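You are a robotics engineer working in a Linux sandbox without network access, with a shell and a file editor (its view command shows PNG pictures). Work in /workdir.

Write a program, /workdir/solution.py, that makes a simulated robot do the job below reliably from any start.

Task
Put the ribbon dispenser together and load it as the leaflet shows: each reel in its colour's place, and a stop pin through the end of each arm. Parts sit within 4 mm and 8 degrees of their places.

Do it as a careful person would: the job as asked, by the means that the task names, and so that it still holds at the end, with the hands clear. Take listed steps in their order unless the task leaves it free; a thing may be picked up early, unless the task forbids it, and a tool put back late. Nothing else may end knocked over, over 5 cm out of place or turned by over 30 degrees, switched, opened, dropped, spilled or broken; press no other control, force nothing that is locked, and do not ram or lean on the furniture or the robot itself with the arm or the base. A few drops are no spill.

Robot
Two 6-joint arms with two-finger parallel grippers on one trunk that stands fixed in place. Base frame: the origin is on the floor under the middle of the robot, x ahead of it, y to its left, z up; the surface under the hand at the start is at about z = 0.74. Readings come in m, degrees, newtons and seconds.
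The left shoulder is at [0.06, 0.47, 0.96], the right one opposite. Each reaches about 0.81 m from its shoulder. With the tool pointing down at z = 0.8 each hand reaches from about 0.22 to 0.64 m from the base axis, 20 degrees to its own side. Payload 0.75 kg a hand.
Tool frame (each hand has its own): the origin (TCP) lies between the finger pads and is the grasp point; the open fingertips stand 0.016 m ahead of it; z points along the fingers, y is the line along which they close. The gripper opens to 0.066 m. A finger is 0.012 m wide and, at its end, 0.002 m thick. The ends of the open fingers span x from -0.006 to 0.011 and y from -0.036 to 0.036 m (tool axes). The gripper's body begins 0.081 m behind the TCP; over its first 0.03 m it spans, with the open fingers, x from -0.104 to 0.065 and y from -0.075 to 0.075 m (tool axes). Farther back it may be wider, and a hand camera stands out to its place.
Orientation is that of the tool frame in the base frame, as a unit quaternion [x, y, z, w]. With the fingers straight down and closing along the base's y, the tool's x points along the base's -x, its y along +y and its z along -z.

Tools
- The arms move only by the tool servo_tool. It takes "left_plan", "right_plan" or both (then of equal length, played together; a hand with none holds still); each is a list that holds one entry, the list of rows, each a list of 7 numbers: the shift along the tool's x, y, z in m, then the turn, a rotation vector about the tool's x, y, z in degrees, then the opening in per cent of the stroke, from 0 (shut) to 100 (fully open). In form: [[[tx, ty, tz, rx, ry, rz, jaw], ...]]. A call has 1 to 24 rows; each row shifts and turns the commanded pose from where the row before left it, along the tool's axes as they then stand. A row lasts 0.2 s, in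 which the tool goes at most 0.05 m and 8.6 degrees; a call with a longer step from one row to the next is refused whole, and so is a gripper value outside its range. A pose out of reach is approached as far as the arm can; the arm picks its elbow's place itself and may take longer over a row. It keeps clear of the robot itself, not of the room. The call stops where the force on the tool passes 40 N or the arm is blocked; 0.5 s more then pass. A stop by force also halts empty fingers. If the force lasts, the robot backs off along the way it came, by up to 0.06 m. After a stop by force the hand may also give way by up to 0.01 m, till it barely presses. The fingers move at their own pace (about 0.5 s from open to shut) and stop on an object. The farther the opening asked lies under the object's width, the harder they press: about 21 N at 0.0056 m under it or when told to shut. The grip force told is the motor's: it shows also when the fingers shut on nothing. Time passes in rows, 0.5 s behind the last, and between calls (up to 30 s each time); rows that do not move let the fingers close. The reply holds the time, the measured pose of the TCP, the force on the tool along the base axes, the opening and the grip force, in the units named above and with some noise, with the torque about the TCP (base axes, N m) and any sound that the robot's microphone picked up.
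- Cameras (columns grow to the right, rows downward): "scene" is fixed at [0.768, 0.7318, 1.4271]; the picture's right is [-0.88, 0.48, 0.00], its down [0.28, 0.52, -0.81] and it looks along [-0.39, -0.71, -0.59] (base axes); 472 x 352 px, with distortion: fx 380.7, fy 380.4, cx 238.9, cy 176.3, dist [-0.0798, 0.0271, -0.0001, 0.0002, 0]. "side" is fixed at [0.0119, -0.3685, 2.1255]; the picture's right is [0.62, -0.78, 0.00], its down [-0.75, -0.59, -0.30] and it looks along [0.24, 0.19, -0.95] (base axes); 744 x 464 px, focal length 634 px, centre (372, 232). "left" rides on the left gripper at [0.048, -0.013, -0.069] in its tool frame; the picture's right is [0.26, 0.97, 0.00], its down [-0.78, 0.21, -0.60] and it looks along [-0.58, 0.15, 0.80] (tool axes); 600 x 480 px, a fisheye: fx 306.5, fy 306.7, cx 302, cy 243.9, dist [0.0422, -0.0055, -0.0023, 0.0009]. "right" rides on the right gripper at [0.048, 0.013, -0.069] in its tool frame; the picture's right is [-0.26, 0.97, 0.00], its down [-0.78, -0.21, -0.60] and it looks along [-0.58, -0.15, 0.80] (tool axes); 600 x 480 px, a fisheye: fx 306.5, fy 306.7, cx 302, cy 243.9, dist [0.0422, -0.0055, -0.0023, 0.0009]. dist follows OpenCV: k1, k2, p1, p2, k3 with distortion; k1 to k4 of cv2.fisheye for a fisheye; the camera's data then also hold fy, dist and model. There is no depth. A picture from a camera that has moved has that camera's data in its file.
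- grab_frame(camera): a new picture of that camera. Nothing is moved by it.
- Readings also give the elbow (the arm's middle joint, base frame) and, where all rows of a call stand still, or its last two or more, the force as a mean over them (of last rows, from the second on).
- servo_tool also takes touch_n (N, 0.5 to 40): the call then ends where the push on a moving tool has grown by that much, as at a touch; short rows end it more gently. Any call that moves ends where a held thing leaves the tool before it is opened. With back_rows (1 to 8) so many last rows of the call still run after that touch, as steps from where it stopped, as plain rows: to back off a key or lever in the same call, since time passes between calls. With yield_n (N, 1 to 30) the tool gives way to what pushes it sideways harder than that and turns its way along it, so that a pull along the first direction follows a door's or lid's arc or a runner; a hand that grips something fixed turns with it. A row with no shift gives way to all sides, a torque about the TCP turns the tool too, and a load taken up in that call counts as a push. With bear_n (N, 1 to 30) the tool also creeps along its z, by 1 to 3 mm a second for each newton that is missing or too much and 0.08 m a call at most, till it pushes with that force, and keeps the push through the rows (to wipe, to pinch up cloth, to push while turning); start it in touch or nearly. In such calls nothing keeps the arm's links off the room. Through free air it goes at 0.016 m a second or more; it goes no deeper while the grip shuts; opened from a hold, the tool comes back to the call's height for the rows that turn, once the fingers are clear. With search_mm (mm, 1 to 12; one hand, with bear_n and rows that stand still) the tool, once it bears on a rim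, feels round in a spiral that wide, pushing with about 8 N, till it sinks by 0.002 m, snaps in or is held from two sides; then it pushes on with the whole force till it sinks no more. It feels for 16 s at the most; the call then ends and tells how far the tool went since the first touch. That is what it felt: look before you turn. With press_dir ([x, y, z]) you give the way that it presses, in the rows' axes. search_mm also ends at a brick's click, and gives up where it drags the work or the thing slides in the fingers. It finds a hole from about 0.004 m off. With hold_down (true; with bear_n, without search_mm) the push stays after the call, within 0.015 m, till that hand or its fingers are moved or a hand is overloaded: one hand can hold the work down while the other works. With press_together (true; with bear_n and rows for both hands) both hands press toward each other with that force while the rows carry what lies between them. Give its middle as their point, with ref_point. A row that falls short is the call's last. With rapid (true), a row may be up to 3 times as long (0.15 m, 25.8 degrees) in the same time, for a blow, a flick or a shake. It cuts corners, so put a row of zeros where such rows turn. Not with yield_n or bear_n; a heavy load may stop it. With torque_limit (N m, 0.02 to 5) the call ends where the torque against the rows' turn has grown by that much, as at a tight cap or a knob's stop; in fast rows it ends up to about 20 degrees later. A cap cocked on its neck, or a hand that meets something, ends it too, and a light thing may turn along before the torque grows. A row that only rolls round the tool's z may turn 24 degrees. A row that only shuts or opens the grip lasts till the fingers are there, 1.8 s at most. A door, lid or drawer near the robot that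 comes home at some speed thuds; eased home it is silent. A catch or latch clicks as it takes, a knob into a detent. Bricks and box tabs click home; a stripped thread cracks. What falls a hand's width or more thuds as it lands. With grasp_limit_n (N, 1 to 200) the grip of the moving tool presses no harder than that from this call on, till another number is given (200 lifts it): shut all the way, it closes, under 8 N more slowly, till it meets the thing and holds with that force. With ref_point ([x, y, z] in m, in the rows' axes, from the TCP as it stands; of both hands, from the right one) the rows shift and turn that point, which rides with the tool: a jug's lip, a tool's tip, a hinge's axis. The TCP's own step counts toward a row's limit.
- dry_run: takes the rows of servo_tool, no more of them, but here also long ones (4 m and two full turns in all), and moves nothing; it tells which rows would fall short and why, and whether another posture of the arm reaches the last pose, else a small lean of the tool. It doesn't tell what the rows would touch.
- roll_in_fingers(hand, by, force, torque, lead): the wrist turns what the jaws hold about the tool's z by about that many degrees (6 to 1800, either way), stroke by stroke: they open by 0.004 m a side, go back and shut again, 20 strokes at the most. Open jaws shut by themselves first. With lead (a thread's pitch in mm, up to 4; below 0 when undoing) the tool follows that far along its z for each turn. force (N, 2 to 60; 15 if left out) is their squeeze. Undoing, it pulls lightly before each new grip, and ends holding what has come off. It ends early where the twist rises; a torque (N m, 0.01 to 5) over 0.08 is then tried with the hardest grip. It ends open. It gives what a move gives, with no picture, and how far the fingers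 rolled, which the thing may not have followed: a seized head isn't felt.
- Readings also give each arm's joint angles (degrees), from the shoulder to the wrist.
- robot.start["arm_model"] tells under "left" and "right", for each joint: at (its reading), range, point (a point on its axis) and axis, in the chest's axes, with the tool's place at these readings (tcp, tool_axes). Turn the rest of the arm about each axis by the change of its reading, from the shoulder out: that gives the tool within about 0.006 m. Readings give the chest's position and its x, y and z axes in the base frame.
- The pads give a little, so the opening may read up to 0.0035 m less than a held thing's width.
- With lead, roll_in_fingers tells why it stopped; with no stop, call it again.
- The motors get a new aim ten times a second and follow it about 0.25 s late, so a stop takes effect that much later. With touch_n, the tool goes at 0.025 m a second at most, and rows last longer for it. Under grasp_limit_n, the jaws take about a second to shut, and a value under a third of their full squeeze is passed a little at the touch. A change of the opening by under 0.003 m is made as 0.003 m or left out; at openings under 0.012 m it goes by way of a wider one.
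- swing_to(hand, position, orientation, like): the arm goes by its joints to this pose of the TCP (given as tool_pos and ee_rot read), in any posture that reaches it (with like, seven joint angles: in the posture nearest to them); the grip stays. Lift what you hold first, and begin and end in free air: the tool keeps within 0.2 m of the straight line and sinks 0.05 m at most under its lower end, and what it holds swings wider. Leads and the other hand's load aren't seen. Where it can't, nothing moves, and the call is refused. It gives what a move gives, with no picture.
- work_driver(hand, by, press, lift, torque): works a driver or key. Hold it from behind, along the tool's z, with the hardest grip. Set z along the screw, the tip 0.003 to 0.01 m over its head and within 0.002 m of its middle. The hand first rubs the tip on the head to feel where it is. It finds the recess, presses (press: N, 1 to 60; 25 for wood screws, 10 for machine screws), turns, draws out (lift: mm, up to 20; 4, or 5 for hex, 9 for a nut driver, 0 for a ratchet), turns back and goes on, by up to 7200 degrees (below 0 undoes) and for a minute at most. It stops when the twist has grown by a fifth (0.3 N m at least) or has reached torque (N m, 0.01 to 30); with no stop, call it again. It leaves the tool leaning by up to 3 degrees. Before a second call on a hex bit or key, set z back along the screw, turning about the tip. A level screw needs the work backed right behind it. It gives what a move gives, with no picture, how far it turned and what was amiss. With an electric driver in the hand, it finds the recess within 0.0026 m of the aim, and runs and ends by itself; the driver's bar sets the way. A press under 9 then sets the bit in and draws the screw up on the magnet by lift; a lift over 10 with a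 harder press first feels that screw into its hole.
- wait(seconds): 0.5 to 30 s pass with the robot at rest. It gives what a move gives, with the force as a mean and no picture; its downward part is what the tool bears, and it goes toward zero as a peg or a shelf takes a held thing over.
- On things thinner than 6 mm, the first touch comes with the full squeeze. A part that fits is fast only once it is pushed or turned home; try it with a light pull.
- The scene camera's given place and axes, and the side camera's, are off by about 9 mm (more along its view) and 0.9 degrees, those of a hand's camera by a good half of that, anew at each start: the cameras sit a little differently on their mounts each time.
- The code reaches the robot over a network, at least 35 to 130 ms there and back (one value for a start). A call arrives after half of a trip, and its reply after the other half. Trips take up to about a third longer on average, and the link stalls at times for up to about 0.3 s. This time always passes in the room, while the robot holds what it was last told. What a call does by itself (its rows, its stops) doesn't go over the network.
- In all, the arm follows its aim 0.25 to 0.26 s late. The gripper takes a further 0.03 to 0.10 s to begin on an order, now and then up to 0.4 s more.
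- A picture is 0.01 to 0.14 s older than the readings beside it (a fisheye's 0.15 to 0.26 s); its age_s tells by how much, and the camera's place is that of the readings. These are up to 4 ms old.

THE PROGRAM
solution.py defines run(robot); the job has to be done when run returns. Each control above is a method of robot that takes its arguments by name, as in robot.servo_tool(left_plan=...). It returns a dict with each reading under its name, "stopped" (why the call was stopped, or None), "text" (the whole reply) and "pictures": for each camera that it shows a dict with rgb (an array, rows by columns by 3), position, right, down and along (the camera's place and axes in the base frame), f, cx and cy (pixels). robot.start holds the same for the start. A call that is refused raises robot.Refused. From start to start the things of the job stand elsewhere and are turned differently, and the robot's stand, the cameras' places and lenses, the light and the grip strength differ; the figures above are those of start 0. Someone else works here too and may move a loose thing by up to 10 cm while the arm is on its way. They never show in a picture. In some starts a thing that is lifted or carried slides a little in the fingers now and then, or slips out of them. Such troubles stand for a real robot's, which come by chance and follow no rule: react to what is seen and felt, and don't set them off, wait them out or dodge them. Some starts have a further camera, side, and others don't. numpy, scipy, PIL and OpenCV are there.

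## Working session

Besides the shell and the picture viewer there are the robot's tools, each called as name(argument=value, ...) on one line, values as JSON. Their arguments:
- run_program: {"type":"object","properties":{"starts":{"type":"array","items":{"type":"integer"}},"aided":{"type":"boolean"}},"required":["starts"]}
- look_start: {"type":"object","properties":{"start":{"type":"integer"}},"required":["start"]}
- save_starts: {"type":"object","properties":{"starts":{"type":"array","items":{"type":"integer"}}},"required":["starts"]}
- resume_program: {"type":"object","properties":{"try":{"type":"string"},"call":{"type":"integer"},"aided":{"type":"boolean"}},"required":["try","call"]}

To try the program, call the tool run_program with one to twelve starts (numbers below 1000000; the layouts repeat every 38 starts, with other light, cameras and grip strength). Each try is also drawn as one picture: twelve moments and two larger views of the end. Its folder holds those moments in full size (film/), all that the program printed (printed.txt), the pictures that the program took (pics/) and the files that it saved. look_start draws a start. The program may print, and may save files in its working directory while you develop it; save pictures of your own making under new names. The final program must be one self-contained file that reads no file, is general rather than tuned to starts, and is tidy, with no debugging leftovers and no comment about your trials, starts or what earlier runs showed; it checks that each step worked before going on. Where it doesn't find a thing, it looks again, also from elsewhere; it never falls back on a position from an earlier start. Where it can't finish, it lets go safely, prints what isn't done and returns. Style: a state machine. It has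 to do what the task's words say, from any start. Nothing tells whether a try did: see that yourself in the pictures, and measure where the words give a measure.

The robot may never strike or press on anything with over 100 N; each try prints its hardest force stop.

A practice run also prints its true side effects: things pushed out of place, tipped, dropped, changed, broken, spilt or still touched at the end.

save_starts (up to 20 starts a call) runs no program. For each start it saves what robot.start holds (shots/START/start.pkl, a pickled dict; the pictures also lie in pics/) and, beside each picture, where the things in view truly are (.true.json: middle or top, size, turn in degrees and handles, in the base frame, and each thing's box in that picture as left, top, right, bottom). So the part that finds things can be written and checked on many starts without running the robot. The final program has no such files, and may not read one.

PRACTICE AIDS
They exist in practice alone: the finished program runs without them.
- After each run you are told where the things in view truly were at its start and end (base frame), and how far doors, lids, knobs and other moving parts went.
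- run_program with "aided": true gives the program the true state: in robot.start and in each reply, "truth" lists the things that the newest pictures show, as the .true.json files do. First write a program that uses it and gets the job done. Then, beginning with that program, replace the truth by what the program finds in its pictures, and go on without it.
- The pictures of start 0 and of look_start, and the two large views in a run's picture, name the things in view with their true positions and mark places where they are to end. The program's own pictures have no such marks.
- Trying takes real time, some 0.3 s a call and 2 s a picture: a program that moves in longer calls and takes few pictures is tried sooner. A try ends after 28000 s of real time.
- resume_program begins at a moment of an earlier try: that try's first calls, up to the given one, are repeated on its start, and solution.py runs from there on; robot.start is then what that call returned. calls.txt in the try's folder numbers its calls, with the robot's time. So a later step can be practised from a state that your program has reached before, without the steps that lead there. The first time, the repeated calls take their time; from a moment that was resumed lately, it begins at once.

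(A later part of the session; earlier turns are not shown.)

```bash
cd /workdir; cat src/g_job.py
```

```text
# ---------------------------------------------------------------- the job

# The leaflet's steps after the upright: the part, its rod, the side as seen from the front, and how many
# reels lie between it and the plate.
STEPS = [('cream', 'upper', -1, 0), ('teal', 'upper', 1, 0), ('pink', 'upper', -1, 1), ('brown', 'upper', 1, 1),
         ('first pin', 'upper', -1, 2), ('second pin', 'upper', 1, 2),
         ('yellow', 'lower', -1, 0), ('green', 'lower', 1, 0), ('orange', 'lower', -1, 1), ('blue', 'lower', 1, 1),
         ('red', 'lower', -1, 2), ('purple', 'lower', 1, 2), ('third pin', 'lower', -1, 3), ('fourth pin', 'lower', 1, 3)]
HAND_FOR = {-1: 'left', 1: 'right'}
DOWN = frame(0 * Z, -Z, Y)
# Where the left hand looks from (x, y, z, tilt, yaw); the right hand's poses mirror these.
LOOKOUTS = [(0.30, 0.30, 1.03, -10, 0), (0.45, 0.32, 1.02, -15, 15), (0.50, 0.22, 1.02, -5, -50),
            (0.38, 0.08, 1.02, -10, -10)]
PARK = (0.25, 0.42, 1.05, 0, -20)


def lookout(hand, x, y, z, tilt, yaw):
    return standing(x, SIDE[hand] * y, z, SIDE[hand] * rad(yaw)) @ turn(-Y * rad(tilt)) @ DOWN


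def leaning(position, lean, toward, roll=0.0):
    """A tool pose that points down, leaning toward a heading; without roll, its camera is underneath."""
    return standing(*position, toward) @ turn(-Y * lean) @ DOWN @ turn(Z * roll)


def reel_hold(tilt=rad(30)):
    """The tool's pose on a reel: across it, tilted; at 30 degrees its camera looks down the bore."""
    return leaning([0, 0, 0.001], tilt, 0, np.pi) @ shift([-0.004, 0, -0.010])


def pin_hold(lean, height):
    """The tool's pose on a pin: its fingertips end at a height on the head, and its camera sees the shaft."""
    return leaning([0, 0, height], lean, 0) @ shift([-0.005, 0, -0.016])


REEL_HOLD = reel_hold()


def backed(T, distance):
    return T @ shift(-distance * Z)


def raised(T, distance):
    return shift(distance * Z) @ T


def slide(start, end):
    """The poses of a flat thing that is first shifted and then turned."""
    middle = standing(*end[:3, 3], yaw_of(start))
    return line(start, middle, 0.012) + line(middle, end, 0.012, rad(5))


def probe(attempt, pitch):
    """Where to try next after some misses: twice in the middle, then along a spiral round it."""
    return pitch * np.sqrt(max(attempt - 1, 0)) * heading(2.4 * attempt)


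def choose(options, merit, complaint):
    """The option of the highest merit; options that can't be done have a merit of minus infinity."""
    merits = [merit(*option) for option in options]
    if max(merits, default=-np.inf) == -np.inf:
        raise Trouble(complaint)
    return options[int(np.argmax(merits))]


class Job:
    """The state machine. Each state is a method that gives the name of the next, or raises Trouble."""

    def __init__(self, robot):
        self.world = World()
        self.rig, self.scene = Rig(robot, self.world), Scene(self.world)
        self.arms, self.state, self.site, self.step = self.rig.arms, 'survey', None, 0
        self.placed, self.visits, self.failures = set(), Counter(), Counter()

    def advance(self):
        """Runs the present state. A state that is entered too often for one step ends the job."""
        state, ending = self.state, self.state in ('give_up', 'finish')
        self.visits[self.step, state] += 1
        if self.visits[self.step, state] > (3 if ending else 40 if state in ('decide', 'recover') else 10):
            self.state = {'give_up': 'finish', 'finish': None}.get(state, 'give_up')
            return
        try:
            self.state = getattr(self, state)()
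        except Trouble as trouble:
            log('TROUBLE', state, self.step, trouble)
            self.failures[self.step, state] += 1
            for arm in self.arms.values():
                arm.relax()
            self.state = state if ending else 'put_down' if self.failures[self.step, state] % 4 == 0 else 'recover'

    # ------------------------------------------------------------ what comes next

    def undone(self):
        """The parts that are not in their places yet."""
        return [name for name in ['upright'] + [step[0] for step in STEPS] if name not in self.placed]

    def missing(self):
        """The parts that are still needed and whose place is not known."""
        names = ['left board', 'right board'] * (self.site is None) + ['foot', 'upright'] + self.undone()
        return [name for name in names if not self.scene.known(name)]

    def holder(self, part):
        return next((hand for hand in SIDE if part.parent is self.world.tool[hand]), None)

    def decide(self):
        if self.missing():
            return 'search'
        if self.site is None:
            self.lay_out()
        upright = self.part('upright')
        if upright.parent is not self.part('foot'):
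            return 'seat_upright' if self.holder(upright) else 'place_foot'
        self.placed.add('upright')
        if not self.undone():
            return 'inspect'
        self.step = [step[0] for step in STEPS].index(self.undone()[0])
        name, _, side, _ = STEPS[self.step]
        part = self.part(name)
        if part.parent is None:
            return 'take_pin' if part.shape is PIN else 'take_reel'
        if part.parent is upright:
            return 'press_pin' if part.shape is PIN else 'push_reel'
        return 'fit_pin' if part.shape is PIN else 'thread_reel' if self.holder(part) == HAND_FOR[side] else 'hand_over'

    def recover(self):
        for arm in self.arms.values():
            arm.leave()
        return 'decide'

    def put_down(self):
        """Stands what a hand holds on a free spot of its board, to take it anew. A pin can't stand and is kept."""
        for hand, arm in self.arms.items():
            arm.leave()
            if self.world.load(hand) is not None and self.world.load(hand).shape is not PIN:
                self.set_down(hand)
        return 'decide'

    def set_down(self, hand):
        arm, part, room = self.arms[hand], self.world.load(hand), Room(self.world, hand)
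        board, height = self.where(hand + ' board'), -part.shape.corners[:, 2].min()

        def merit(place):
            T = place @ inverse(part.pose)
            ease = self.ease(hand, raised(T, 0.04), T)
            return ease if ease == -np.inf else ease + 100 * min(room.gap(arm.reach(raised(T, 0.015))), 0.014)

        spots = itertools.product(np.linspace(-0.1, 0.1, 5), (-0.07, 0, 0.07), rad(np.arange(0, 360, 30)))
        place, = choose([(board @ standing(x, y, height, spin),) for x, y, spin in spots], merit, 'no free spot')
        T = place @ inverse(part.pose)
        arm.travel(raised(T, 0.04))
        arm.mark_exit(Z, 0.01)
        arm.glide(T, step=0.004, free=False)
        self.world.put(part, None, place, standing_doubt(part.shape, 4, 3))
        arm.grip(STROKE)
        arm.leave()

    def give_up(self):
        for hand, arm in self.arms.items():
            arm.leave()
            if self.world.load(hand) is not None:
                self.set_down(hand)
        return 'finish'

    def finish(self):
        for hand in SIDE:
            self.park(hand)

    # ------------------------------------------------------------ looking

    def part(self, name):
        if not self.scene.known(name):
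            raise Trouble(f'the {name} has not been found')
        return self.scene.named[name]

    def where(self, name):
        return self.world.pose(self.part(name))

    def glance(self, hand, *names):
        """Takes a picture and follows what it shows. Gives those of the named parts that it does not show."""
        view = self.rig.view(hand)
        self.scene.outcome = {}
        parts = [self.part(name) for name in names]
        unseen = [part for part in parts if not self.scene.refit(view, part)]
        self.scene.follow(view)
        return unseen

    def look(self, hand, *names):
        """Checks that the named parts are where they should be. One that isn't, and isn't held, has to be sought."""
        for part in self.glance(hand, *names):
            sought = part.parent if part.shape is UPRIGHT and part.parent in self.world.parts else part
            sought.lost = self.holder(part) is None
            raise Trouble(f'the {part.name} does not show where it should be')

    def stir(self, pressed=False):
        """Takes in that the foot may have been shoved, and that the upright may rock in it, more so while pressed."""
        foot, upright = self.part('foot'), self.part('upright')
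        self.world.loosen(foot, sliding(2, 1))
        if upright.parent is foot:
            self.world.put(upright, foot, np.eye(4), spread(0.15, np.array([0.2, 1.2 if pressed else 0.4, 0.15])))

    def park(self, hand):
        arm, T = self.arms[hand], lookout(hand, *PARK)
        if norm((arm.pose - T)[:3, 3]) > 0.03:
            arm.travel(T)

    def vantage(self, hand, points, side, distance):
        """A tool pose in which a hand's camera sees some points well, from about the given side, or None."""
        mount, room, target = self.world.camera[hand].pose, Room(self.world, hand, STROKE), np.mean(points, axis=0)
        sight = inverse(frame(mount[:3, 3], [-0.2, 0.1 * SIDE[hand], 1], Y))
        options = []
        for swing, rise, roll, further in itertools.product(rad(np.arange(-60, 61, 15)), rad([-15, 0, 12, 25, 40]),
                                                            rad([0, 45, -45, 180]), (0, 0.04, 0.09)):
            camera = leaning(target, angle_between(side, Z) - rise, bearing(-side) + swing, roll)
            options.append((-abs(swing) / 2 - abs(rise) - (rise < 0) - abs(roll) / 20 - 6 * further,
                            backed(camera, distance + further) @ sight))
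        for _, T in sorted(options, key=lambda option: -option[0] - self.ease(hand, option[1])):
            joints = self.world.joints_for(hand, T, rad(5))
            if joints is not None and room.gap(joints) > 0.025:
                screens = self.world.screens(hand, camera=T @ mount)
                if not screens.hide(apply(inverse(T @ mount), points)).any():
                    return T

    def watch(self, hand, points, side, distance=0.15):
        T = self.vantage(hand, points, side, distance)
        if T is None:
            raise Trouble(f'the {hand} camera has no place to look from')
        self.arms[hand].opening = STROKE
        self.arms[hand].travel(T)

    def ease(self, hand, *poses):
        """How far the arm stays from its limits in some poses, up to a comfortable margin."""
        joints = [self.world.joints_for(hand, T, rad(5)) for T in poses]
        if any(q is None for q in joints) or np.abs(np.diff(joints, axis=0)).max(initial=0) > rad(200):
            return -np.inf
        return min(rad(25), *map(leeway, joints))

    def survey(self):
        self.park('right')
        for hand in SIDE:
            views = []
            for place, opening in zip(LOOKOUTS, (0.066, 0.066, 0.066, 0.03)):
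                self.arms[hand].opening = opening
                self.arms[hand].travel(lookout(hand, *place))
                views.append(self.rig.view(hand))
                self.world.observe_fingers(views[-1])
                self.scene.scan(views[-1])
            if hand == 'left':
                self.scene.find_upright(views)
            self.park(hand)
        return 'decide'

    def search(self):
        """Looks for a missing part from above: where it was last seen or its like are, then farther and farther off."""
        name, world = self.missing()[0], self.world
        part = self.scene.named.get(name)
        likes = [part] if part else [self.part(pin) for pin in PINS if name in PINS and self.scene.known(pin)]
        start = np.mean([world.pose(like)[:2, 3] for like in likes] or [[0.5, 0.3]], axis=0)
        grid = np.mgrid[0.3:0.7:0.13, -0.48:0.5:0.16].reshape(2, -1).T + world.random.uniform(-0.04, 0.04, 2)
        views = {hand: [] for hand in SIDE}
        for place in [start] + sorted(grid, key=lambda place: norm(place - start)):
            hand = min(SIDE, key=lambda hand: (world.load(hand) is not None, -SIDE[hand] * place[1]))
            if world.load(OTHER[hand]) is None:
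                self.park(OTHER[hand])
            height = max(0.79, world.pose(part)[2, 3] + 0.03 if part and part.parent else 0)
            side = unit(Z + 0.3 * unit((SHOULDER[hand] - [*place, 0]) * [1, 1, 0]))
            T = self.vantage(hand, [[*place, height]], side, 0.26 if name in ('upright', 'foot') else 0.2)
            if T is None:
                continue
            self.arms[hand].opening = STROKE
            self.arms[hand].travel(T)
            views[hand].append(self.rig.view(hand))
            if part is not None and self.scene.refit(views[hand][-1], part):
                part.lost = False
            self.scene.scan(views[hand][-1])
            if name == 'upright' and not self.scene.known(name) and len(views[hand]) > 2:
                self.scene.find_upright(views[hand][-4:])
            if self.scene.known(name):
                return 'decide'
        self.visits[self.step, 'search'] += 4
        raise Trouble(f'the {name} is nowhere to be seen')

    def inspect(self):
        """Sees that all pins are still home; they keep the reels in their places."""
        for side, hand in HAND_FOR.items():
            self.park(OTHER[hand])
            for k, (name, _, end, _) in enumerate(STEPS):
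                if name in PINS and end == side:
                    self.step = k
                    self.placed.remove(name)
                    self.watch_socket(hand, 0.16)
                    self.look(hand, 'upright', name)
                    if not self.pin_home():
                        return 'decide'
                    self.placed.add(name)
        return 'finish'

    # ------------------------------------------------------------ the foot

    def lay_out(self):
        """Fences the leaflet off, and picks a site for the foot between the boards, where both hands reach."""
        left, right = (self.where(hand + ' board') for hand in SIDE)
        self.world.fences = [solid(box([apply(right, [0.19, 0, 0])[0], -0.6, TABLE], [0.95, 0.05, 1.07]))]
        x = (apply(left, [-0.15, -0.12, 0])[0] + apply(right, [-0.15, 0.12, 0])[0]) / 2 + 0.075
        low, high = (apply(T, [x - T[0, 3], s * 0.12, 0])[1] + s * 0.143 for T, s in ((right, 1), (left, -1)))
        self.site = standing(x, np.clip(0.25 * (0.35 - x), low, high), FOOT_TOP, -np.pi / 2)

    def place_foot(self):
        """Slides and turns the foot on the table, with the fingertips in its slot, till the slot points at the robot."""
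        foot, start = self.part('foot'), self.where('foot')
        goal = FOOT.nearest(self.site, start)
        far = norm((goal - start)[:2, 3]) > 0.015
        if not far and abs(wrap(yaw_of(goal) - yaw_of(start))) < rad(8):
            return 'take_upright'
        options = []
        for hand in SIDE:
            for lean, roll in itertools.product(rad([-10, 0, 10]), (0, np.pi)):
< truncated lines 319-372 >
...ised(seat @ hold, 0.04), seat @ hold))

        _, tip, hold = choose(options, merit, 'the upright is out of reach')
        self.park('right')
        arm.opening = STROKE
        arm.travel(backed(start @ tip @ hold, 0.07))
        arm.mark_exit(-arm.pose[:3, 2])
        self.look('left', 'upright')
        arm.glide(self.where('upright') @ tip @ hold)
        self.look('left', 'upright')
        arm.settle(self.where('upright') @ tip @ hold, mm=[3, 1, 3], degrees=2)
        self.close_on('left', upright, hold)
        arm.mark_exit(Z, 0.03)
        arm.leave()
        self.look('left', 'upright')
        return 'seat_upright'

    def seat_upright(self):
        """Dips a corner of the tenon into the slot, slides it against two walls, straightens it and pushes it home."""
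        arm, foot, upright = self.arms['left'], self.part('foot'), self.part('upright')
        mouth = shift([-PLATE_HALF, -0.03, 0])
        corner = shift(-TENON_DEPTH * Z) @ mouth

        def at(mm, sideways=0, forward=0):
            return (self.seat() @ mouth @ shift(np.array(mm) * MM) @ turn(rad([forward, -sideways, 0]))
                    @ inverse(upright.pose @ corner))

        def bear(T, force):
            arm.bear(T, self.seat()[:3, :3] @ force, (upright.pose @ corner)[:3, 3])
            self.stir()

        def depth():
            if upright in self.glance('right', 'foot', 'upright'):
                raise Trouble('the tenon does not show')
            log('==', tp(inverse(self.seat() @ mouth) @ self.world.pose(upright) @ corner), tp(self.seat())[[0, 1, 5]])
            return -(inverse(self.seat()) @ self.world.pose(upright) @ corner)[2, 3]

        arm.travel(at([4, 7, 15], 5, 5))
        self.watch('right', apply(self.seat(), box([0.0095, -0.03, 0.001], [0.0096, 0.03, 0.015])), unit([-0.7, -0.7, 0.5]))
        self.look('right', 'foot', 'upright')
        arm.mark_exit(Z)
        arm.glide(at([5, 7, 3], 5, 5), step=0.003)
        arm.settle(at([5, 7, 3], 5, 5), mm=[1.2, 2, 1.5], degrees=[1, 1, 0.7], point=upright.pose @ corner)
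        bear(at([5, 7, -1.2], 5, 5), [0, 0, -3])
        bear(at([0, 7, -3], 5, 5), [-1.5, 0, -3])
        if depth() < 0.002:
            raise Trouble('the tenon missed its slot')
        bear(at([0, 7, -4.6], 0, 5), [0, 0, -3])
        bear(at([0, 0, -5.5], 0, 5), [0, -1.5, -3])
        depth()
        bear(at([0, 0, -9]), [0, -1, -4])
        bear(at([0, 0, -20]), [0, 0, -6])
        if depth() < 0.01:
            raise Trouble('the tenon has jammed')
        bear(at([0, 0, -20]), [0, 0, -20])
        bear(at([0, 0, -20]), [0, 0, 0])
        if depth() < TENON_DEPTH - 0.0015:
            raise Trouble('the tenon does not go home')
        self.world.reframe(foot, inverse(foot.pose) @ self.seat())
        self.world.put(upright, foot, np.eye(4), spread(0.15, 0.2))
        arm.grip(0.04)
        arm.mark_exit(-arm.pose[:3, 2], 0.06)
        arm.leave()
        self.stir()
        self.look('right', 'upright')
        return 'decide'

    # ------------------------------------------------------------ picking up

    def take(self, name, hands, hold, opening):
        """Picks a reel or a pin up, by the first of the hands that reaches it."""
        part = self.part(name)
        rooms = {hand: Room(self.world, hand, opening, ignore=[part], alone=True) for hand in hands}

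        def grasp(spin):
            return shift(self.where(name)[:3, 3]) @ turn(Z * spin) @ hold

        def merit(hand, spin):
            T, arm = grasp(spin), self.arms[hand]
            ease = self.ease(hand, raised(T, 0.05), T)
            if ease == -np.inf or rooms[hand].gap(arm.reach(T)) < 0.002:
                return -np.inf
            gap = rooms[hand].gap(arm.reach(raised(T, 0.012)))
            return ease + 40 * min(gap, 0.015) - 2 * hands.index(hand) - 0.05 * abs(arm.reach(T)[5])

        hand, spin = choose(list(itertools.product(hands, rad(np.arange(0, 360, 10)))), merit, f'the {name} is out of reach')
        arm = self.arms[hand]
        self.park(OTHER[hand])
        arm.opening = opening
        arm.travel(raised(grasp(spin), 0.05))
        arm.mark_exit(Z, -0.01)
        self.look(hand, name)
        arm.glide(raised(grasp(spin), 0.022))
        arm.settle(raised(grasp(spin), 0.022), mm=2.5, degrees=3)
        arm.glide(grasp(spin), step=0.005)
        arm.settle(grasp(spin), mm=[1.2, 2, 1.2] if part.shape is REEL else 1.0, degrees=3, tries=5)
        self.close_on(hand, part, hold)
        arm.leave()
        self.look(hand, name)
        log('in hand', tp(hold @ part.pose), arm.width)

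    def close_on(self, hand, part, hold):
        arm = self.arms[hand]
        opening = arm.opening
        arm.grip(0)
        if not -0.005 < arm.width - part.shape.girth < 0.002:
            arm.grip(opening)
            part.lost = part.parent is None
            raise Trouble(f'the fingers missed the {part.name}')
        self.world.put(part, arm.tool, inverse(hold), spread(2, np.array([2, 2, 0.1 if part.shape.round else 1])))

    # ------------------------------------------------------------ the reels

    def on_rod(self, out):
        """A frame on the present step's rod, in the upright's frame: some way out, z outward, y level."""
        _, rod, side, _ = STEPS[self.step]
        return frame([side * out, *RODS[rod][:2]], side * X, side * Y)

    def reel_home(self):
        """How far out on its rod the middle of the present step's reel belongs."""
        return PLATE_HALF + (STEPS[self.step][3] + 0.5) * REEL_WIDTH

    def take_reel(self):
        name, _, side, _ = STEPS[self.step]
        self.take(name, [HAND_FOR[side], HAND_FOR[-side]], REEL_HOLD, STROKE)
        return 'decide'

    def hand_over(self):
        """Passes a reel to the hand on the side of its rod, which takes it from behind, a quarter turn further round."""
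        name, _, side, _ = STEPS[self.step]
        reel, hand = self.part(name), HAND_FOR[side]
        taker, giver = self.arms[hand], self.arms[OTHER[hand]]
        options = []
        for x, spin, quarter in itertools.product((0.04, 0.08, 0.12), rad(np.arange(-90, 91, 15)), (1, -1)):
            place = frame([self.site[0, 3] + x, 0, 0.97], -SIDE[hand] * Y, SIDE[hand] * X) @ turn(Z * spin)
            options.append((place, turn(np.pi * Y) @ turn(Z * quarter * np.pi / 2) @ REEL_HOLD))

        def merit(place, hold):
            given, taken = place @ inverse(reel.pose), place @ hold
            return (min(self.ease(giver.hand, given), self.ease(hand, place @ shift(-0.05 * Z) @ hold, taken))
                    - 0.2 * (given[2, 2] + taken[2, 2]))

        place, hold = choose(options, merit, 'the hands can not meet')
        self.park(hand)
        giver.travel(place @ inverse(reel.pose))
        taker.opening = STROKE
        taker.travel(self.where(name) @ shift(-0.05 * Z) @ hold)
        taker.mark_exit(-place[:3, 2])
        self.look(hand, name)
        taker.glide(self.where(name) @ shift(-0.022 * Z) @ hold)
        taker.settle(self.where(name) @ shift(-0.022 * Z) @ hold, mm=2, degrees=3)
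        taker.glide(self.where(name) @ hold, step=0.005)
        taker.settle(self.where(name) @ hold, mm=1.5, degrees=3, tries=3)
        self.close_on(hand, reel, REEL_HOLD)
        taker.way_out = None
        giver.mark_exit(place[:3, 2], 0.05)
        giver.grip(STROKE)
        self.park(giver.hand)
        self.look(hand, name)
        log('in hand', tp(REEL_HOLD @ reel.pose))
        return 'thread_reel'

    def thread_reel(self):
        """Brings the reel down in front of its rod, which it hides from there, and slides it on as far as the hand can."""
        name, rod, side, _ = STEPS[self.step]
        reel, upright, hand = self.part(name), self.part('upright'), HAND_FOR[side]
        arm, start = self.arms[hand], RODS[rod][3] + REEL_WIDTH / 2

        def at(out, aside=0 * Z):
            return self.where('upright') @ self.on_rod(out) @ shift(aside) @ inverse(reel.pose)

        def out():
            self.look(hand, name, 'upright')
            return side * self.world.pose(reel, upright)[0, 3]

        self.park(OTHER[hand])
        arm.travel(raised(at(start + 0.025), 0.07))
        out()
        arm.glide(at(start + 0.018))
        outward = side * self.where('upright')[:3, 0]
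        arm.mark_exit(outward)
        for attempt in range(6):
            short = arm.line_up(lambda: at(start + 0.003, probe(attempt, 0.0004)), -outward, reel.pose[:3, 3], 0.5, out)
            arm.run(0, short + 0.011)
            self.stir(pressed=True)
            reached = out()
            log('tried', attempt, tp(inverse(self.on_rod(start)) @ self.world.pose(reel, upright)))
            if reached < start - 0.004:
                break
            self.stir()
        else:
            raise Trouble(f'the {name} does not go onto its rod')
        arm.glide(at(max(self.reel_home() - 0.001, RODS[rod][3] - 0.06)), step=0.005, free=False)
        self.stir(pressed=True)
        self.world.put(reel, upright, self.on_rod(out()), spread(np.array([0.4, 0.4, 1.5]), np.array([1, 1, 0.1])))
        arm.grip(STROKE)
        arm.mark_exit(unit(2 * outward + Z), 0.045)
        arm.leave()
        self.stir()
        self.look(hand, 'upright', name)
        return 'push_reel'

    def push_reel(self):
        """Pushes a reel that is not home along its rod, with the fingertips on either side of the rod."""
        name, _, side, _ = STEPS[self.step]
        reel, upright, hand = self.part(name), self.part('upright'), HAND_FOR[side]
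        arm, home, out = self.arms[hand], self.reel_home(), side * reel.pose[0, 3]

        def at(out):
            return (self.where('upright') @ self.on_rod(out + REEL_WIDTH / 2) @ leaning(0 * Z, rad(50), 0, np.pi)
                    @ shift([0.001, 0, -0.016]))

        log('home?', round(home * 1000, 1), round(out * 1000, 1))
        if out < home + 0.002:
            self.placed.add(name)
            return 'decide'
        self.park(OTHER[hand])
        arm.opening = STROKE
        arm.travel(at(out + 0.025))
        arm.mark_exit(side * self.where('upright')[:3, 0], home - out + 0.005)
        arm.grip(0.026)
        arm.glide(at(home - 0.002), step=0.004, free=False)
        self.stir()
        self.world.put(reel, upright, self.on_rod(home), spread(np.array([0.4, 0.4, 2.5]), np.array([1, 1, 0.1])))
        arm.leave()
        self.look(hand, 'upright', name)
        return 'push_reel'

    # ------------------------------------------------------------ the pins

    def socket(self):
        """The mouth of the present step's hole in the upright's frame; z points up and x to the robot's left."""
        _, rod, side, _ = STEPS[self.step]
        y, z, hole, _ = RODS[rod]
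        return standing(side * hole, y, z + ROD_RADIUS, np.pi)

    def pin_tip(self):
        """Where the tip of the present step's pin is, from the mouth of its hole."""
        pin = self.world.pose(self.part(STEPS[self.step][0]), self.part('upright'))
        return apply(inverse(self.socket()) @ pin, -PIN_SHAFT * Z)

    def pin_home(self):
        return self.pin_tip()[2] < 0.003 - PIN_SHAFT

    def watch_socket(self, hand, distance):
        self.watch(hand, apply(self.where('upright') @ self.socket(), [[0.008 * SIDE[hand], 0, z] for z in (0.002, 0.03)]),
                   unit([-0.3, SIDE[hand], 0.6]), distance)

    def hold_for_pin(self):
        """Only the right hand reaches the pins. For a left end it leans over the reels and holds the pin high up."""
        home, side = self.where('upright') @ self.socket(), STEPS[self.step][2]

        def merit(lean, hold):
            return self.ease('right', raised(home @ hold, 0.04), home @ hold) - 0.6 * lean

        leans, height = (rad([25, 30]), 0.007) if side > 0 else (rad([28, 32, 36, 40, 44]), 0.010)
        return choose([(lean, pin_hold(lean, height)) for lean in leans], merit, 'the hole is out of reach')[1]

    def take_pin(self):
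        self.take(STEPS[self.step][0], ['right'], self.hold_for_pin(), 0.03)
        return 'fit_pin'

    def fit_pin(self):
        """Lowers the pin onto its hole, correcting the aim after each miss, and lets it go when it is in."""
        name, _, side, _ = STEPS[self.step]
        arm, pin, upright, socket = self.arms['right'], self.part(name), self.part('upright'), self.socket()

        def at(aside, height):
            return self.where('upright') @ socket @ shift(aside + (height + PIN_SHAFT) * Z) @ inverse(pin.pose)

        def tip():
            if side < 0:
                self.glance('right', name)
            self.look(HAND_FOR[side], 'upright', name)
            return self.pin_tip()

        self.park('left')
        arm.travel(at(0 * Z, 0.025))
        if side < 0:
            self.watch_socket('left', 0.12)
        tip()
        arm.mark_exit(Z)
        for attempt in range(12):
            short = arm.line_up(lambda: at(probe(attempt, 0.0003), 0.0025), -Z, apply(pin.pose, -PIN_SHAFT * Z), 0.3, tip)
            arm.run(0, short + 0.006)
            self.stir(pressed=True)
            reached = tip()
            log('tried', attempt, (reached * 1000).round(2))
            self.stir()
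            if reached[2] < -0.0018 and norm(reached[:2]) < 0.002:
                break
        else:
            raise Trouble(f'the {name} does not go into its hole')
        arm.glide(at(0 * Z, 0.001 - PIN_SHAFT if side > 0 else -0.006), step=0.002, free=False)
        self.stir(pressed=True)
        if tip()[2] > -0.003:
            raise Trouble(f'the {name} has stuck')
        self.world.put(pin, upright, socket, spread(np.array([0.3, 0.3, 3]), np.array([1, 1, 0.1])))
        arm.grip(0.024)
        arm.mark_exit(unit(0.75 * Z - arm.pose[:3, 2]), 0.033)
        arm.leave()
        self.stir()
        tip()
        return 'press_pin'

    def press_pin(self):
        """Presses with the shut fingers on the head of a pin that has not dropped home."""
        name, _, side, _ = STEPS[self.step]
        if self.pin_home():
            self.placed.add(name)
            return 'decide'
        arm, pin, hold = self.arms['right'], self.part(name), self.hold_for_pin()
        tips = np.array([0.007, 0, 0.016])
        home = self.where('upright') @ self.socket() @ shift(PIN_HEAD * Z - apply(hold, tips)) @ hold
        self.park('left')
        arm.opening = 0.0
        arm.travel(raised(home, 0.025))
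        arm.mark_exit(Z)
        arm.bear(home, -3 * Z, tips)
        self.stir()
        self.world.put(pin, self.part('upright'), self.socket(), spread(np.array([0.3, 0.3, 3]), np.array([1, 1, 0.1])))
        self.park(OTHER[HAND_FOR[side]])
        self.watch_socket(HAND_FOR[side], 0.16)
        self.look(HAND_FOR[side], 'upright', name)
        return 'press_pin'


def run(robot):
    job = Job(robot)
    while job.state is not None:
        job.advance()
    print('Not in place: ' + ', '.join(job.undone()) + '.' if job.undone() else 'The dispenser is built and loaded.')
```

```bash
cd /workdir; cat src/f_motion.py
```

```text
# ---------------------------------------------------------------- keeping clear

class Trouble(Exception):
    """A step can't be done or didn't work."""


class Refusal(Trouble):
    """The robot refused a call and did not move."""


class Room:
    """What one arm, with what it holds, has to keep clear of as things stand now."""

    def __init__(self, world, hand, width=None, ignore=(), alone=False):
        self.world, self.hand = world, hand
        held = [part for part in world.parts if part.parent is world.tool[hand]]
        self.balls = np.vstack([hand_balls(world.chain[hand].width if width is None else width)]
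                               + [carry(part.pose, part.shape.balls) for part in held])
        solids = [np.array([[0, 0, 1, -TABLE]]), TRUNK] + world.fences
        for part in world.parts:
            if part not in held and part not in ignore:
                T = world.pose(part)
                solids += [np.c_[planes[:, :3] @ T[:3, :3].T, planes[:, 3] - planes[:, :3] @ T[:3, :3].T @ T[:3, 3]]
                           for planes in part.shape.solids]
        self.planes = np.vstack(solids).astype(np.float32)
        self.starts = np.cumsum([0] + [len(planes) for planes in solids[:-1]])
        far = world.chain[OTHER[hand]]
        self.far = self.body(far.hand, far.joints, hand_balls(far.width)) + [0, 0, 10 * alone, 0]

    def body(self, hand, joints, balls):
        return np.vstack([carry(self.world.tool_at(hand, joints), balls), arm_balls(hand, joints)])

    def gap(self, joints, apart=0.025):
        """The least distance from things at these joint angles; from the other arm, what is over apart."""
        balls = self.body(self.hand, joints, self.balls)
        heights = np.c_[balls[:, :3], np.ones(len(balls))].astype(np.float32) @ self.planes.T
        things = (np.maximum.reduceat(heights, self.starts, axis=1).min(1) - balls[:, 3]).min()
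        arm = (cdist(balls[:, :3], self.far[:, :3]) - balls[:, 3:] - self.far[:, 3]).min()
        return min(things, arm - apart)

    def free(self, a, b, margin):
        """Whether the straight way of the joints is clear; near its ends it may be as tight as they are."""
        length = np.abs(b - a) @ LEVERS
        ends = self.gap(a) - 0.002, self.gap(b) - 0.002
        for s in np.linspace(0, 1, int(length / 0.02) + 2)[1:-1]:
            wanted = min(margin, ends[0] + 0.1 * s * length, ends[1] + 0.1 * (1 - s) * length)
            if self.gap(a + s * (b - a)) < wanted:
                return False
        return True

    def route(self, start, goal):
        """Joint angles to pass on the way to a goal, the goal included, with as wide a margin as can be had."""
        world, hand, random = self.world, self.hand, self.world.random
        ends = [world.tool_at(hand, q) for q in (start, goal)]
        for margin, attempts in ((0.025, 40), (0.011, 80), (0.004, 200)):
            if self.free(start, goal, margin):
                return [goal]
            for attempt in range(attempts):
                rise = min(0.03 + 0.02 * attempt, random.uniform(0.02, 0.25))
                scatter = min(0.003 * attempt, 0.08)
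                vias = [shift(rise * (Z - random.uniform(0, 0.8) * T[:3, 2]) + scatter * random.standard_normal(3)) @ T
                        @ turn(3 * scatter * random.standard_normal(3)) for T in ends]
                vias = [q for q in (world.joints_for(hand, T) for T in vias) if q is not None and self.gap(q) > margin]
                for way in [[q] for q in vias] + [vias] * (len(vias) == 2):
                    if all(self.free(a, b, margin) for a, b in zip([start] + way, way + [goal])):
                        return way + [goal]
        raise Trouble(f'there is no clear way for the {hand} arm')


# ---------------------------------------------------------------- driving the arms

LEVERS = np.array([0.6, 0.6, 0.45, 0.2, 0.22, 0.1])
STIFFNESS = np.array([43, 265, 227, 78, 37, 10.4])
RUN_UP = 0.012
SCATTER = rad([0.06, 0.08, 0.1, 0.1, 0.09, 0.12])


def wrist_radius(q):
    return UPPER_ARM[0] * np.cos(q[1]) + UPPER_ARM[2] * np.sin(q[1]) + FOREARM * np.sin(q[1] + q[2])


def sag(q):
    """How far the command of each joint lies from where the arm's weight lets it rest."""
    return rad([0.0, -2.52 * wrist_radius(q), -0.18 - 0.9 * wrist_radius(q), 0.0, 0.0, 0.0])


def play(hand, q):
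    """How far the command of each joint has to lead it before its friction lets it move."""
    return rad([0.28 - 0.045 * SIDE[hand], 1.6 * wrist_radius(q), 0.48, 0.13, 0.12, 0.3])


class Arm:
    """One arm. Its joints stick: each trails its command by its play, to either side of a slowly changing lag."""

    def __init__(self, rig, hand):
        self.rig, self.world, self.hand = rig, rig.world, hand
        self.tool, self.chain = self.world.tool[hand], self.world.chain[hand]
        self.opening, self.lag, self.way_out, self.course = STROKE, np.zeros(6), None, None
        self.relax()

    @property
    def pose(self):
        return self.world.pose(self.tool)

    @property
    def width(self):
        return self.chain.width

    def at_rest(self):
        """The command at which the joints stay where they are without straining."""
        return self.chain.joints + sag(self.chain.joints) + self.lag

    def reach(self, T):
        joints = self.world.joints_for(self.hand, T, 0.0)
        if joints is None:
            raise Trouble(f'out of reach for the {self.hand} arm')
        return joints

    def relax(self):
        """Takes in that the robot has given up its command and rests where it is."""
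        self.command, self.command_known, self.strain = self.at_rest(), False, np.zeros(6)
        self.aim = forward(self.hand, self.command)

    def row(self, T):
        """The row that takes the commanded pose to T, in the round numbers that the robot works with."""
        step = twist_of(inverse(self.aim) @ T)
        way, spin = step[:3].round(4), deg(step[3:]).round(1)
        self.aim = self.aim @ nudge(np.r_[way, rad(spin)])
        return [*way.tolist(), *spin.tolist(), round(100 * self.opening / STROKE, 1)]

    def steps(self, start, goal):
        """Joint angles from start (left out) to goal, each within a row's reach of the one before."""
        for n in itertools.count(int(np.abs(goal - start).sum() / rad(12)) + 1):
            path = np.linspace(start, goal, n + 1)
            poses = [forward(self.hand, q) for q in path]
            moves = np.array([twist_of(inverse(A) @ B) for A, B in zip(poses, poses[1:])])
            if norm(moves[:, :3], axis=1).max() < 0.035 and norm(moves[:, 3:], axis=1).max() < rad(7):
                return list(path[1:])

    def send(self, commands, **options):
        """Commands joint angles, as rows of tool steps. Gives whether all rows ran."""
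        path = [self.command]
        for goal in commands:
            path += self.steps(path[-1], goal)
        for first in range(1, len(path), 24):
            rows = [self.row(forward(self.hand, q)) for q in path[first:first + 24]]
            reply = self.rig.call('servo_tool', **{self.hand + '_plan': [rows]}, **options)
            self.command = path[first + len(rows) - 1]
            if reply['stopped'] or 'short' in reply['text']:
                self.relax()
                return False
        return True

    def follow(self, path, free=True, **options):
        """Leads the joints through some angles, making up for their play. In free air the lag is learnt."""
        start = last = self.chain.joints.copy()
        lead, way, commands = self.command - self.strain - start, np.zeros(6), []
        self.strain = np.zeros(6)
        for joints in path:
            moving = np.abs(joints - last) > rad(0.02)
            way = np.where(moving, np.sign(joints - last), way)
            lead = np.where(moving, sag(joints) + self.lag + way * play(self.hand, joints), lead)
            commands.append(joints + lead)
            last = np.where(moving, joints, last)
        done = self.send(commands, **options)
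        if done and free and self.command_known:
            self.lag += 0.4 * (way != 0) * (self.command - self.at_rest() - way * play(self.hand, last))
        return done

    def glide(self, T, step=0.01, **options):
        """Moves the tool along a straight line."""
        return self.follow([self.reach(P) for P in line(self.pose, T, step)], **options)

    def bear(self, goal, force, point, **options):
        """Leads the tool to a pose in touch with something, on which a point of it then exerts a force."""
        poses = line(self.pose, goal, 0.002, rad(1))
        poses += poses[-1:] * (5 - len(poses))
        last, way, commands = self.chain.joints, np.zeros(6), []
        for k, T in enumerate(poses):
            joints, push = self.reach(T), force @ T[:3, :3]
            strain = np.r_[push, np.cross(point, push)] @ jacobian(self.hand, joints) / STIFFNESS
            way = np.clip(way + (joints - last) / rad(0.1), -1, 1)
            share = min(1.0, (k + 1) / (0.6 * len(poses)))
            lead = sag(joints) + self.lag + way * play(self.hand, joints)
            commands.append(joints + lead + share * strain + (1 - share) * self.strain)
            last = joints
        self.strain = strain
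        return self.send(commands, **options)

    def anchor(self):
        """Makes the command known again by giving it as a pose in the base frame."""
        T, s, q = forward(self.hand, self.command), SIDE[self.hand], deg(self.command).tolist()
        position, quaternion = T[:3, 3].round(4), Rotation.from_matrix(T[:3, :3]).as_quat().round(3)
        try:
            reply = self.rig.call('swing_to', hand=self.hand, position=position.tolist(), orientation=quaternion.tolist(),
                                  like=[-s * q[0], q[1], 0.0, q[2], -s * q[3], q[4], -s * q[5]])
        except Refusal:
            return
        self.aim = shift(position) @ turn(Rotation.from_quat(quaternion).as_rotvec())
        self.command_known = not reply['stopped']

    def mark_exit(self, way, further=0.0):
        """Notes the way out of the close quarters that lie ahead; it ends abreast of the tool, or further out."""
        self.way_out = way, self.pose[:3, 3] @ way + further

    def leave(self):
        """Takes the way out of close quarters, if the hand is in any."""
        if self.way_out is not None:
            (way, end), self.way_out = self.way_out, None
            poses = line(self.pose, shift(way * max(end - self.pose[:3, 3] @ way, 0)) @ self.pose, 0.006)
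            path = [self.world.joints_for(self.hand, T, -rad(4)) for T in poses]
            self.follow([joints for joints in path if joints is not None], free=False)

    def travel(self, T):
        """Takes the tool through free air to a pose, round whatever stands in the way."""
        self.leave()
        goal = self.reach(T)
        for _ in range(3):
            room = Room(self.world, self.hand)
            if room.gap(goal) < -0.002:
                raise Trouble(f'there is no room for the {self.hand} hand')
            if not self.command_known and room.gap(self.chain.joints) > 0.015:
                self.anchor()
            way = room.route(self.chain.joints, goal)
            before = ([self.chain.joints] + way)[-2]
            rest = np.abs(goal - before) @ LEVERS
            ease = [goal + (before - goal) * left / rest for left in (0.03, 0.015, 0.005) if left < rest]
            if self.follow(way[:-1] + ease + [goal]):
                if not self.command_known and room.gap(self.chain.joints) > 0.015:
                    self.anchor()
                return
        raise Trouble(f'the {self.hand} arm was stopped on its way')

    def miss(self, T, point):
        """The twist that takes a frame fixed in the tool to where it is when the tool is at T."""
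        return twist_of(inverse(self.pose @ point) @ T @ point)

    def trim(self, T, point, tolerance, free=True):
        """One small step toward T, by those joints whose own scatter does the least harm to the point."""
        J = adjoint(inverse(point)) @ jacobian(self.hand, self.chain.joints) / tolerance[:, None]
        wanted, best = self.miss(T, point) / tolerance, (np.inf, None)
        for used in itertools.product((False, True), repeat=6):
            part = J * used
            step = np.linalg.solve(part.T @ part + np.eye(6) / rad(8) ** 2, part.T @ wanted)
            cost = norm(part @ step - wanted) ** 2 + norm(part * SCATTER) ** 2
            best = min(best, (cost, step), key=lambda pair: pair[0])
        return self.follow([self.chain.joints + best[1] * k for k in (0.6, 1.0)], free)

    def settle(self, T, mm=1.0, degrees=1.5, point=np.eye(4), tries=6):
        """Trims until a frame fixed in the tool is within the tolerances, given along and about its own axes."""
        tolerance = np.sqrt(np.diag(spread(np.array(mm), np.array(degrees))))
        for _ in range(tries):
            if np.abs(self.miss(T, point) / tolerance).max() < 1:
                return True
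            self.trim(T, point, tolerance)
            if norm(self.miss(T, point)[:3]) > 0.006:
                raise Trouble(f'the {self.hand} hand is blocked')
        return np.abs(self.miss(T, point) / tolerance).max() < 1

    def run(self, start, end):
        """Drives along the course between two distances from its goal, with all play taken up in its direction."""
        goal, way = self.course
        sense = np.sign(self.reach(goal) - self.reach(shift(-RUN_UP * way) @ goal))
        shares = np.sin(np.linspace(0, np.pi / 2, int(4 + (end - start) / 0.005)))
        path = [self.reach(shift((start + share * (end - start)) * way) @ goal) for share in shares]
        commands = [q + sag(q) + self.lag + sense * play(self.hand, q) for q in path]
        if start < 0:
            commands = 2 * [commands[0] - sense * (2 * play(self.hand, path[0]) + rad(0.3))] + commands
        self.strain = np.zeros(6)
        self.send(commands)

    def line_up(self, target, way, point, mm, look):
        """Brings a point of the tool to a target, which each look corrects, to within a distance across a way.

        The arm takes the same run-up each time, so that its error repeats and can be aimed off."""
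        aim = -0.002 * way
        for attempt in range(8):
            T = target()
            self.course = shift(aim) @ T, way
            self.run(-RUN_UP, 0)
            aim = aim + (0.7 if attempt else 1.0) * np.clip(apply(T - self.pose, point), -0.004, 0.004)
            look()
            miss = apply(target() - self.pose, point)
            log('    lined', (miss * 1000).round(2), (aim * 1000).round(2))
            if norm(np.cross(miss, way)) < mm * MM * (1 + 0.25 * attempt) and abs(miss @ way) < 0.003:
                return miss @ way
        raise Trouble(f'the {self.hand} hand does not come to its mark')

    def grip(self, opening, force=200):
        self.opening = float(np.clip(opening, 0, STROKE))
        self.send([self.command], grasp_limit_n=force)


class Rig:
    """The robot's controls, with every reply passed on to the estimate."""

    def __init__(self, robot, world):
        self.robot, self.world = robot, world
        self.take(robot.start)
        self.arms = {hand: Arm(self, hand) for hand in SIDE}

    def take(self, reply):
        self.reply = reply
        for hand in SIDE:
            self.world.track(hand, read_joints(reply, hand), reply[hand + '_gripper_width'])

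    def call(self, tool, **arguments):
        try:
            self.take(getattr(self.robot, tool)(**arguments))
        except self.robot.Refused as refusal:
            raise Refusal(f'the robot refused a call: {refusal}')
        for hand, arm in self.arms.items():
            part = self.world.load(hand)
            if part is not None and arm.width < 0.002:
                self.world.lose(part)
                raise Trouble(f'the {part.name} has slipped out of the {hand} hand')
        return self.reply

    def view(self, hand):
        """A picture from a hand's camera, taken when the arms are at rest."""
        self.call('wait', seconds=0.5)
        picture = self.robot.grab_frame(camera=hand)['pictures'][hand]
        chain = self.world.chain[hand]
        view = View(picture, hand, chain.joints, chain.width)
        self.world.begin(view)
        return view
```

```bash
cd /workdir; sed -n 315,376p src/g_job.py; cat src/z_dev.py; cat st.sh lg.sh
```

```text
            return 'take_upright'
        options = []
        for hand in SIDE:
            for lean, roll in itertools.product(rad([-10, 0, 10]), (0, np.pi)):
                hold = leaning([0, 0, -0.011], lean, 0, roll) @ shift([-0.0035, 0, -0.016])
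                options.append((1 - abs(lean), hand, 0.040, hold, goal))
            away = bearing(start[:3, 3] - SHOULDER[hand]) - yaw_of(start)
            for lean, roll in itertools.product(rad([15, 22, 30, 38]), rad([0, 90, -90]) if far else ()):
                hold = leaning([0, 0, -0.008], lean, away, roll) @ shift([-0.004, 0, -0.016])
                options.append((-lean / 2, hand, 0.0, hold, standing(*goal[:3, 3], yaw_of(start))))

        def merit(bonus, hand, _, hold, end):
            return bonus + self.ease(hand, *(raised(T @ hold, 0.03) for T in [start] + slide(start, end)))

        _, hand, opening, hold, end = choose(options, merit, 'the foot is out of reach')
        arm = self.arms[hand]
        self.park(OTHER[hand])
        arm.opening = 0.04
        arm.travel(raised(start @ hold, 0.04))
        arm.mark_exit(Z)
        self.look(hand, 'foot')
        arm.opening, start = opening, self.where('foot')
        arm.glide(raised(start @ hold, 0.018))
        arm.settle(raised(start @ hold, 0.018), mm=[1.5, 1.5, 3], degrees=3)
        arm.glide(start @ hold, step=0.004, free=False)
        self.stir()
        if arm.miss(start @ hold, np.eye(4))[2] > 0.006:
            raise Trouble('the fingers missed the slot')
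        beyond = end @ turn(Z * np.clip(wrap(yaw_of(end) - yaw_of(start)), -rad(4), rad(4)))
        arm.follow([arm.reach(T @ hold) for T in slide(start, beyond)], free=False)
        reached = arm.pose @ inverse(hold)
        self.world.put(foot, None, standing(*reached[:2, 3], FOOT_TOP, yaw_of(reached)),
                       standing_doubt(FOOT, 5, 3 if opening else 8))
        arm.leave()
        arm.opening = STROKE
        arm.travel(raised(arm.pose, 0.05))
        self.look(hand, 'foot')
        return 'place_foot'

    # ------------------------------------------------------------ the upright

    def seat(self):
        """Where the upright belongs: in the foot's slot, with its front toward the robot."""
        return FOOT.nearest(self.where('foot'), self.site)

    def take_upright(self):
        """Grips the plate from above. A hand that has to lean across it tips the plate its way as it closes."""
        arm, upright, point = self.arms['left'], self.part('upright'), np.array([0, 0.004, 0.070])
        start, seat, options = self.where('upright'), self.seat(), []
        for lean, across, roll in itertools.product(rad(np.arange(-20, 36, 5)), rad(np.arange(-30, 31, 5)), (0, np.pi)):
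            options.append((-0.1 * abs(lean - rad(15)) - 2 * abs(across) - 0.02 * roll,
                            shift(point) @ turn(Y * across) @ shift(-point),
                            leaning(point, lean, np.pi / 2, roll) @ shift(-0.004 * X)))

        def merit(bonus, tip, hold):
            grasp = start @ tip @ hold
            return bonus + min(self.ease('left', backed(grasp, 0.07), grasp, raised(grasp, 0.03)),
                               self.ease('left', raised(seat @ hold, 0.04), seat @ hold))

        _, tip, hold = choose(options, merit, 'the upright is out of reach')
        self.park('right')
        arm.opening = STROKE
import pickle,os,time,sys,glob,traceback
np.set_printoptions(suppress=True,linewidth=200,precision=2)
def sd(C): s=np.sqrt(np.abs(np.diag(C))); return np.r_[s[:3]*1000,deg(s[3:])].round(2)
def tw(t): return np.r_[t[:3]*1000,deg(t[3:])].round(2)
def tp(T): return tw(twist_of(T))
LOG=open('log.txt','w')
def log(*a): print(*a,file=LOG,flush=True)
class Counted:
    def __init__(s,r): s.r=r; s.n=0; s.start=r.start; s.Refused=r.Refused
    def __getattr__(s,k):
        f=getattr(s.r,k)
        def g(**a):
            out=f(**a); s.n+=1
            if k not in('wait','grab_frame'):
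                h='left' if 'left_plan' in a or a.get('hand')=='left' else 'right'
                opt={x:y for x,y in a.items() if not x.endswith('plan') and k!='swing_to' and x!='press_dir'}
                log(f"   [{s.n}] {out['time']} {k[:5]} {h[0]} n={len(a.get(h+'_plan',[[]])[0])} {opt or ''} p={out[h+'_tool_pos']} F={out[h+'_contact_force']} w={out[h+'_gripper_width']}",
                    {x:y for x,y in out.items() if y is not None and x not in s.start and x not in('pictures','text') and 'mean force' not in x and 'allow' not in x} or '',out['stopped'] or '')
                s.text=out['text']
            return out
        return g
DUMP=False; FITS=[]; VIEW=[None,0]
_fit=World.fit
def _fit2(self,view,part,*a,**k):
    f=_fit(self,view,part,*a,**k); f.view=view; f.name=part.name; f.screens=self.screens(view.hand,part) if DUMP else None; FITS.append(f); return f
World.fit=_fit2
def flush():
    v=VIEW[0]
    if v is not None:
        im=cv2.resize(v.rgb[...,::-1],None,fx=2,fy=2,interpolation=cv2.INTER_CUBIC); txt=[]
        for f in FITS:
            if f.view is not v or not hasattr(f,'outline'): continue
            txt.append(f'{f.name}:{f.support:.2f}/{f.evidence:.0f}/{f.surprise:.0f}')
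            for p,m,c in zip(f.outline.pixels(f.pose)[0],f.met,f.outline.clear):
                cv2.circle(im,tuple(((p+0.5)*2-0.5).round().astype(int)),1,(0,255,0) if m and c else (0,0,255) if c else (255,128,0),-1)
        cv2.imwrite(f'o{VIEW[1]:04d}.jpg',im[::-1,::-1],[cv2.IMWRITE_JPEG_QUALITY,85]); log(f'  view {VIEW[1]} {v.hand[0]}',*[t for t in txt if not t.startswith('None')])
        if DUMP: pickle.dump((v.rgb,v.centre,v.focal,v.lens,v.hand,v.width,[(f.name,f.pose,f.support,f.screens.solids,f.screens.balls) for f in FITS if f.view is v and hasattr(f,'outline') and f.name]),open(f'f{VIEW[1]:04d}.pkl','wb'))
    FITS.clear(); VIEW[0]=None
_view=Rig.view
def _view2(self,hand,*a,**k):
    flush(); v=_view(self,hand,*a,**k); VIEW[:]=[v,self.robot.n]; return v
Rig.view=_view2
_call=Rig.call
def _call2(self,*a,**k): flush(); return _call(self,*a,**k)
Rig.call=_call2
class Pk(pickle.Pickler):
    def persistent_id(s,o):
        if isinstance(o,Counted): return 'robot'
        if isinstance(o,Shape):
            for k,v in globals().items():
                if v is o: return k
        if isinstance(o,type) and globals().get(o.__name__) is o: return o.__name__
def save(job):
    job.rig.take(job.rig.robot.wait(seconds=0.5)); r=job.rig.reply
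    job.rig.reply={k:v for k,v in r.items() if k!='pictures'}
    n=job.rig.robot.n
    with open(f"ck_{r['time']}_{r['left_tool_pos'][0]}_{r['right_tool_pos'][0]}_{n}.pkl",'wb') as f: Pk(f).dump(job)
    log(f"STATE {job.state} {getattr(job,'step','')} at call {n}, t={r['time']}, cpu={time.process_time():.0f}")
def load(robot):
    robot=Counted(robot); r=robot.start
    if r['time']<0.3: return Job(robot)
    key=np.array([r['time'],r['left_tool_pos'][0],r['right_tool_pos'][0]]); log('resume at',key.tolist())
    f=min(sorted(glob.glob("/workdir/runs/*/ck_*.pkl")),key=lambda f:np.abs(np.array(f.split('ck_')[1].split('_')[:3],float)-key)@[1,3000,3000]); log(f)
    u=pickle.Unpickler(open(f,'rb')); u.persistent_load=lambda k: robot if k=='robot' else globals()[k]
    robot.n=int(f[:-4].split('_')[-1]); job=u.load()
    return job
def report(job):
    W=job.world
    log('PARTS',*[f"{p.name} {tp(W.pose(p))[:3].round(0)};" for p in W.parts]); log('offsets',[deg(W.chain[h].offsets) for h in SIDE])
def drive(job,until=(),troubles=12):
    try:
        while job.state and job.state not in until and sum(job.failures.values())<troubles:
            if job.state not in('decide','recover'): save(job)
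            job.advance()
        save(job); print('undone:',job.undone())
    except Exception:
        flush(); log(traceback.format_exc()); print(traceback.format_exc().splitlines()[-1])
    flush(); report(job)
_trim=Arm.trim
def _trim2(self,T,point,*a,**k):
    m=self.miss(T,point); r=_trim(self,T,point,*a,**k); log('    trim',tw(m),'->',tw(self.miss(T,point))); return r
Arm.trim=_trim2
# status of runs: ./st.sh 033 034 ...
for n in "$@"; do for d in /workdir/runs/$n*; do
echo "$(basename $d): $(grep STATE $d/log.txt | tail -1 | cut -c7-) | $(awk '/^STATE/{c=$6} /^TROUBLE|Error/{sub("TROUBLE ","");print c $0}' $d/log.txt | cut -c1-90 | tr '\n' ';' | cut -c1-${W:-500})"
done; done
d=$(ls -d /workdir/runs/$1* | tail -1)
grep -v '^   \[' $d/log.txt | grep -v '^PARTS\|^resume\|^/workdir\|^offsets' | cut -c1-${2:-170}
```

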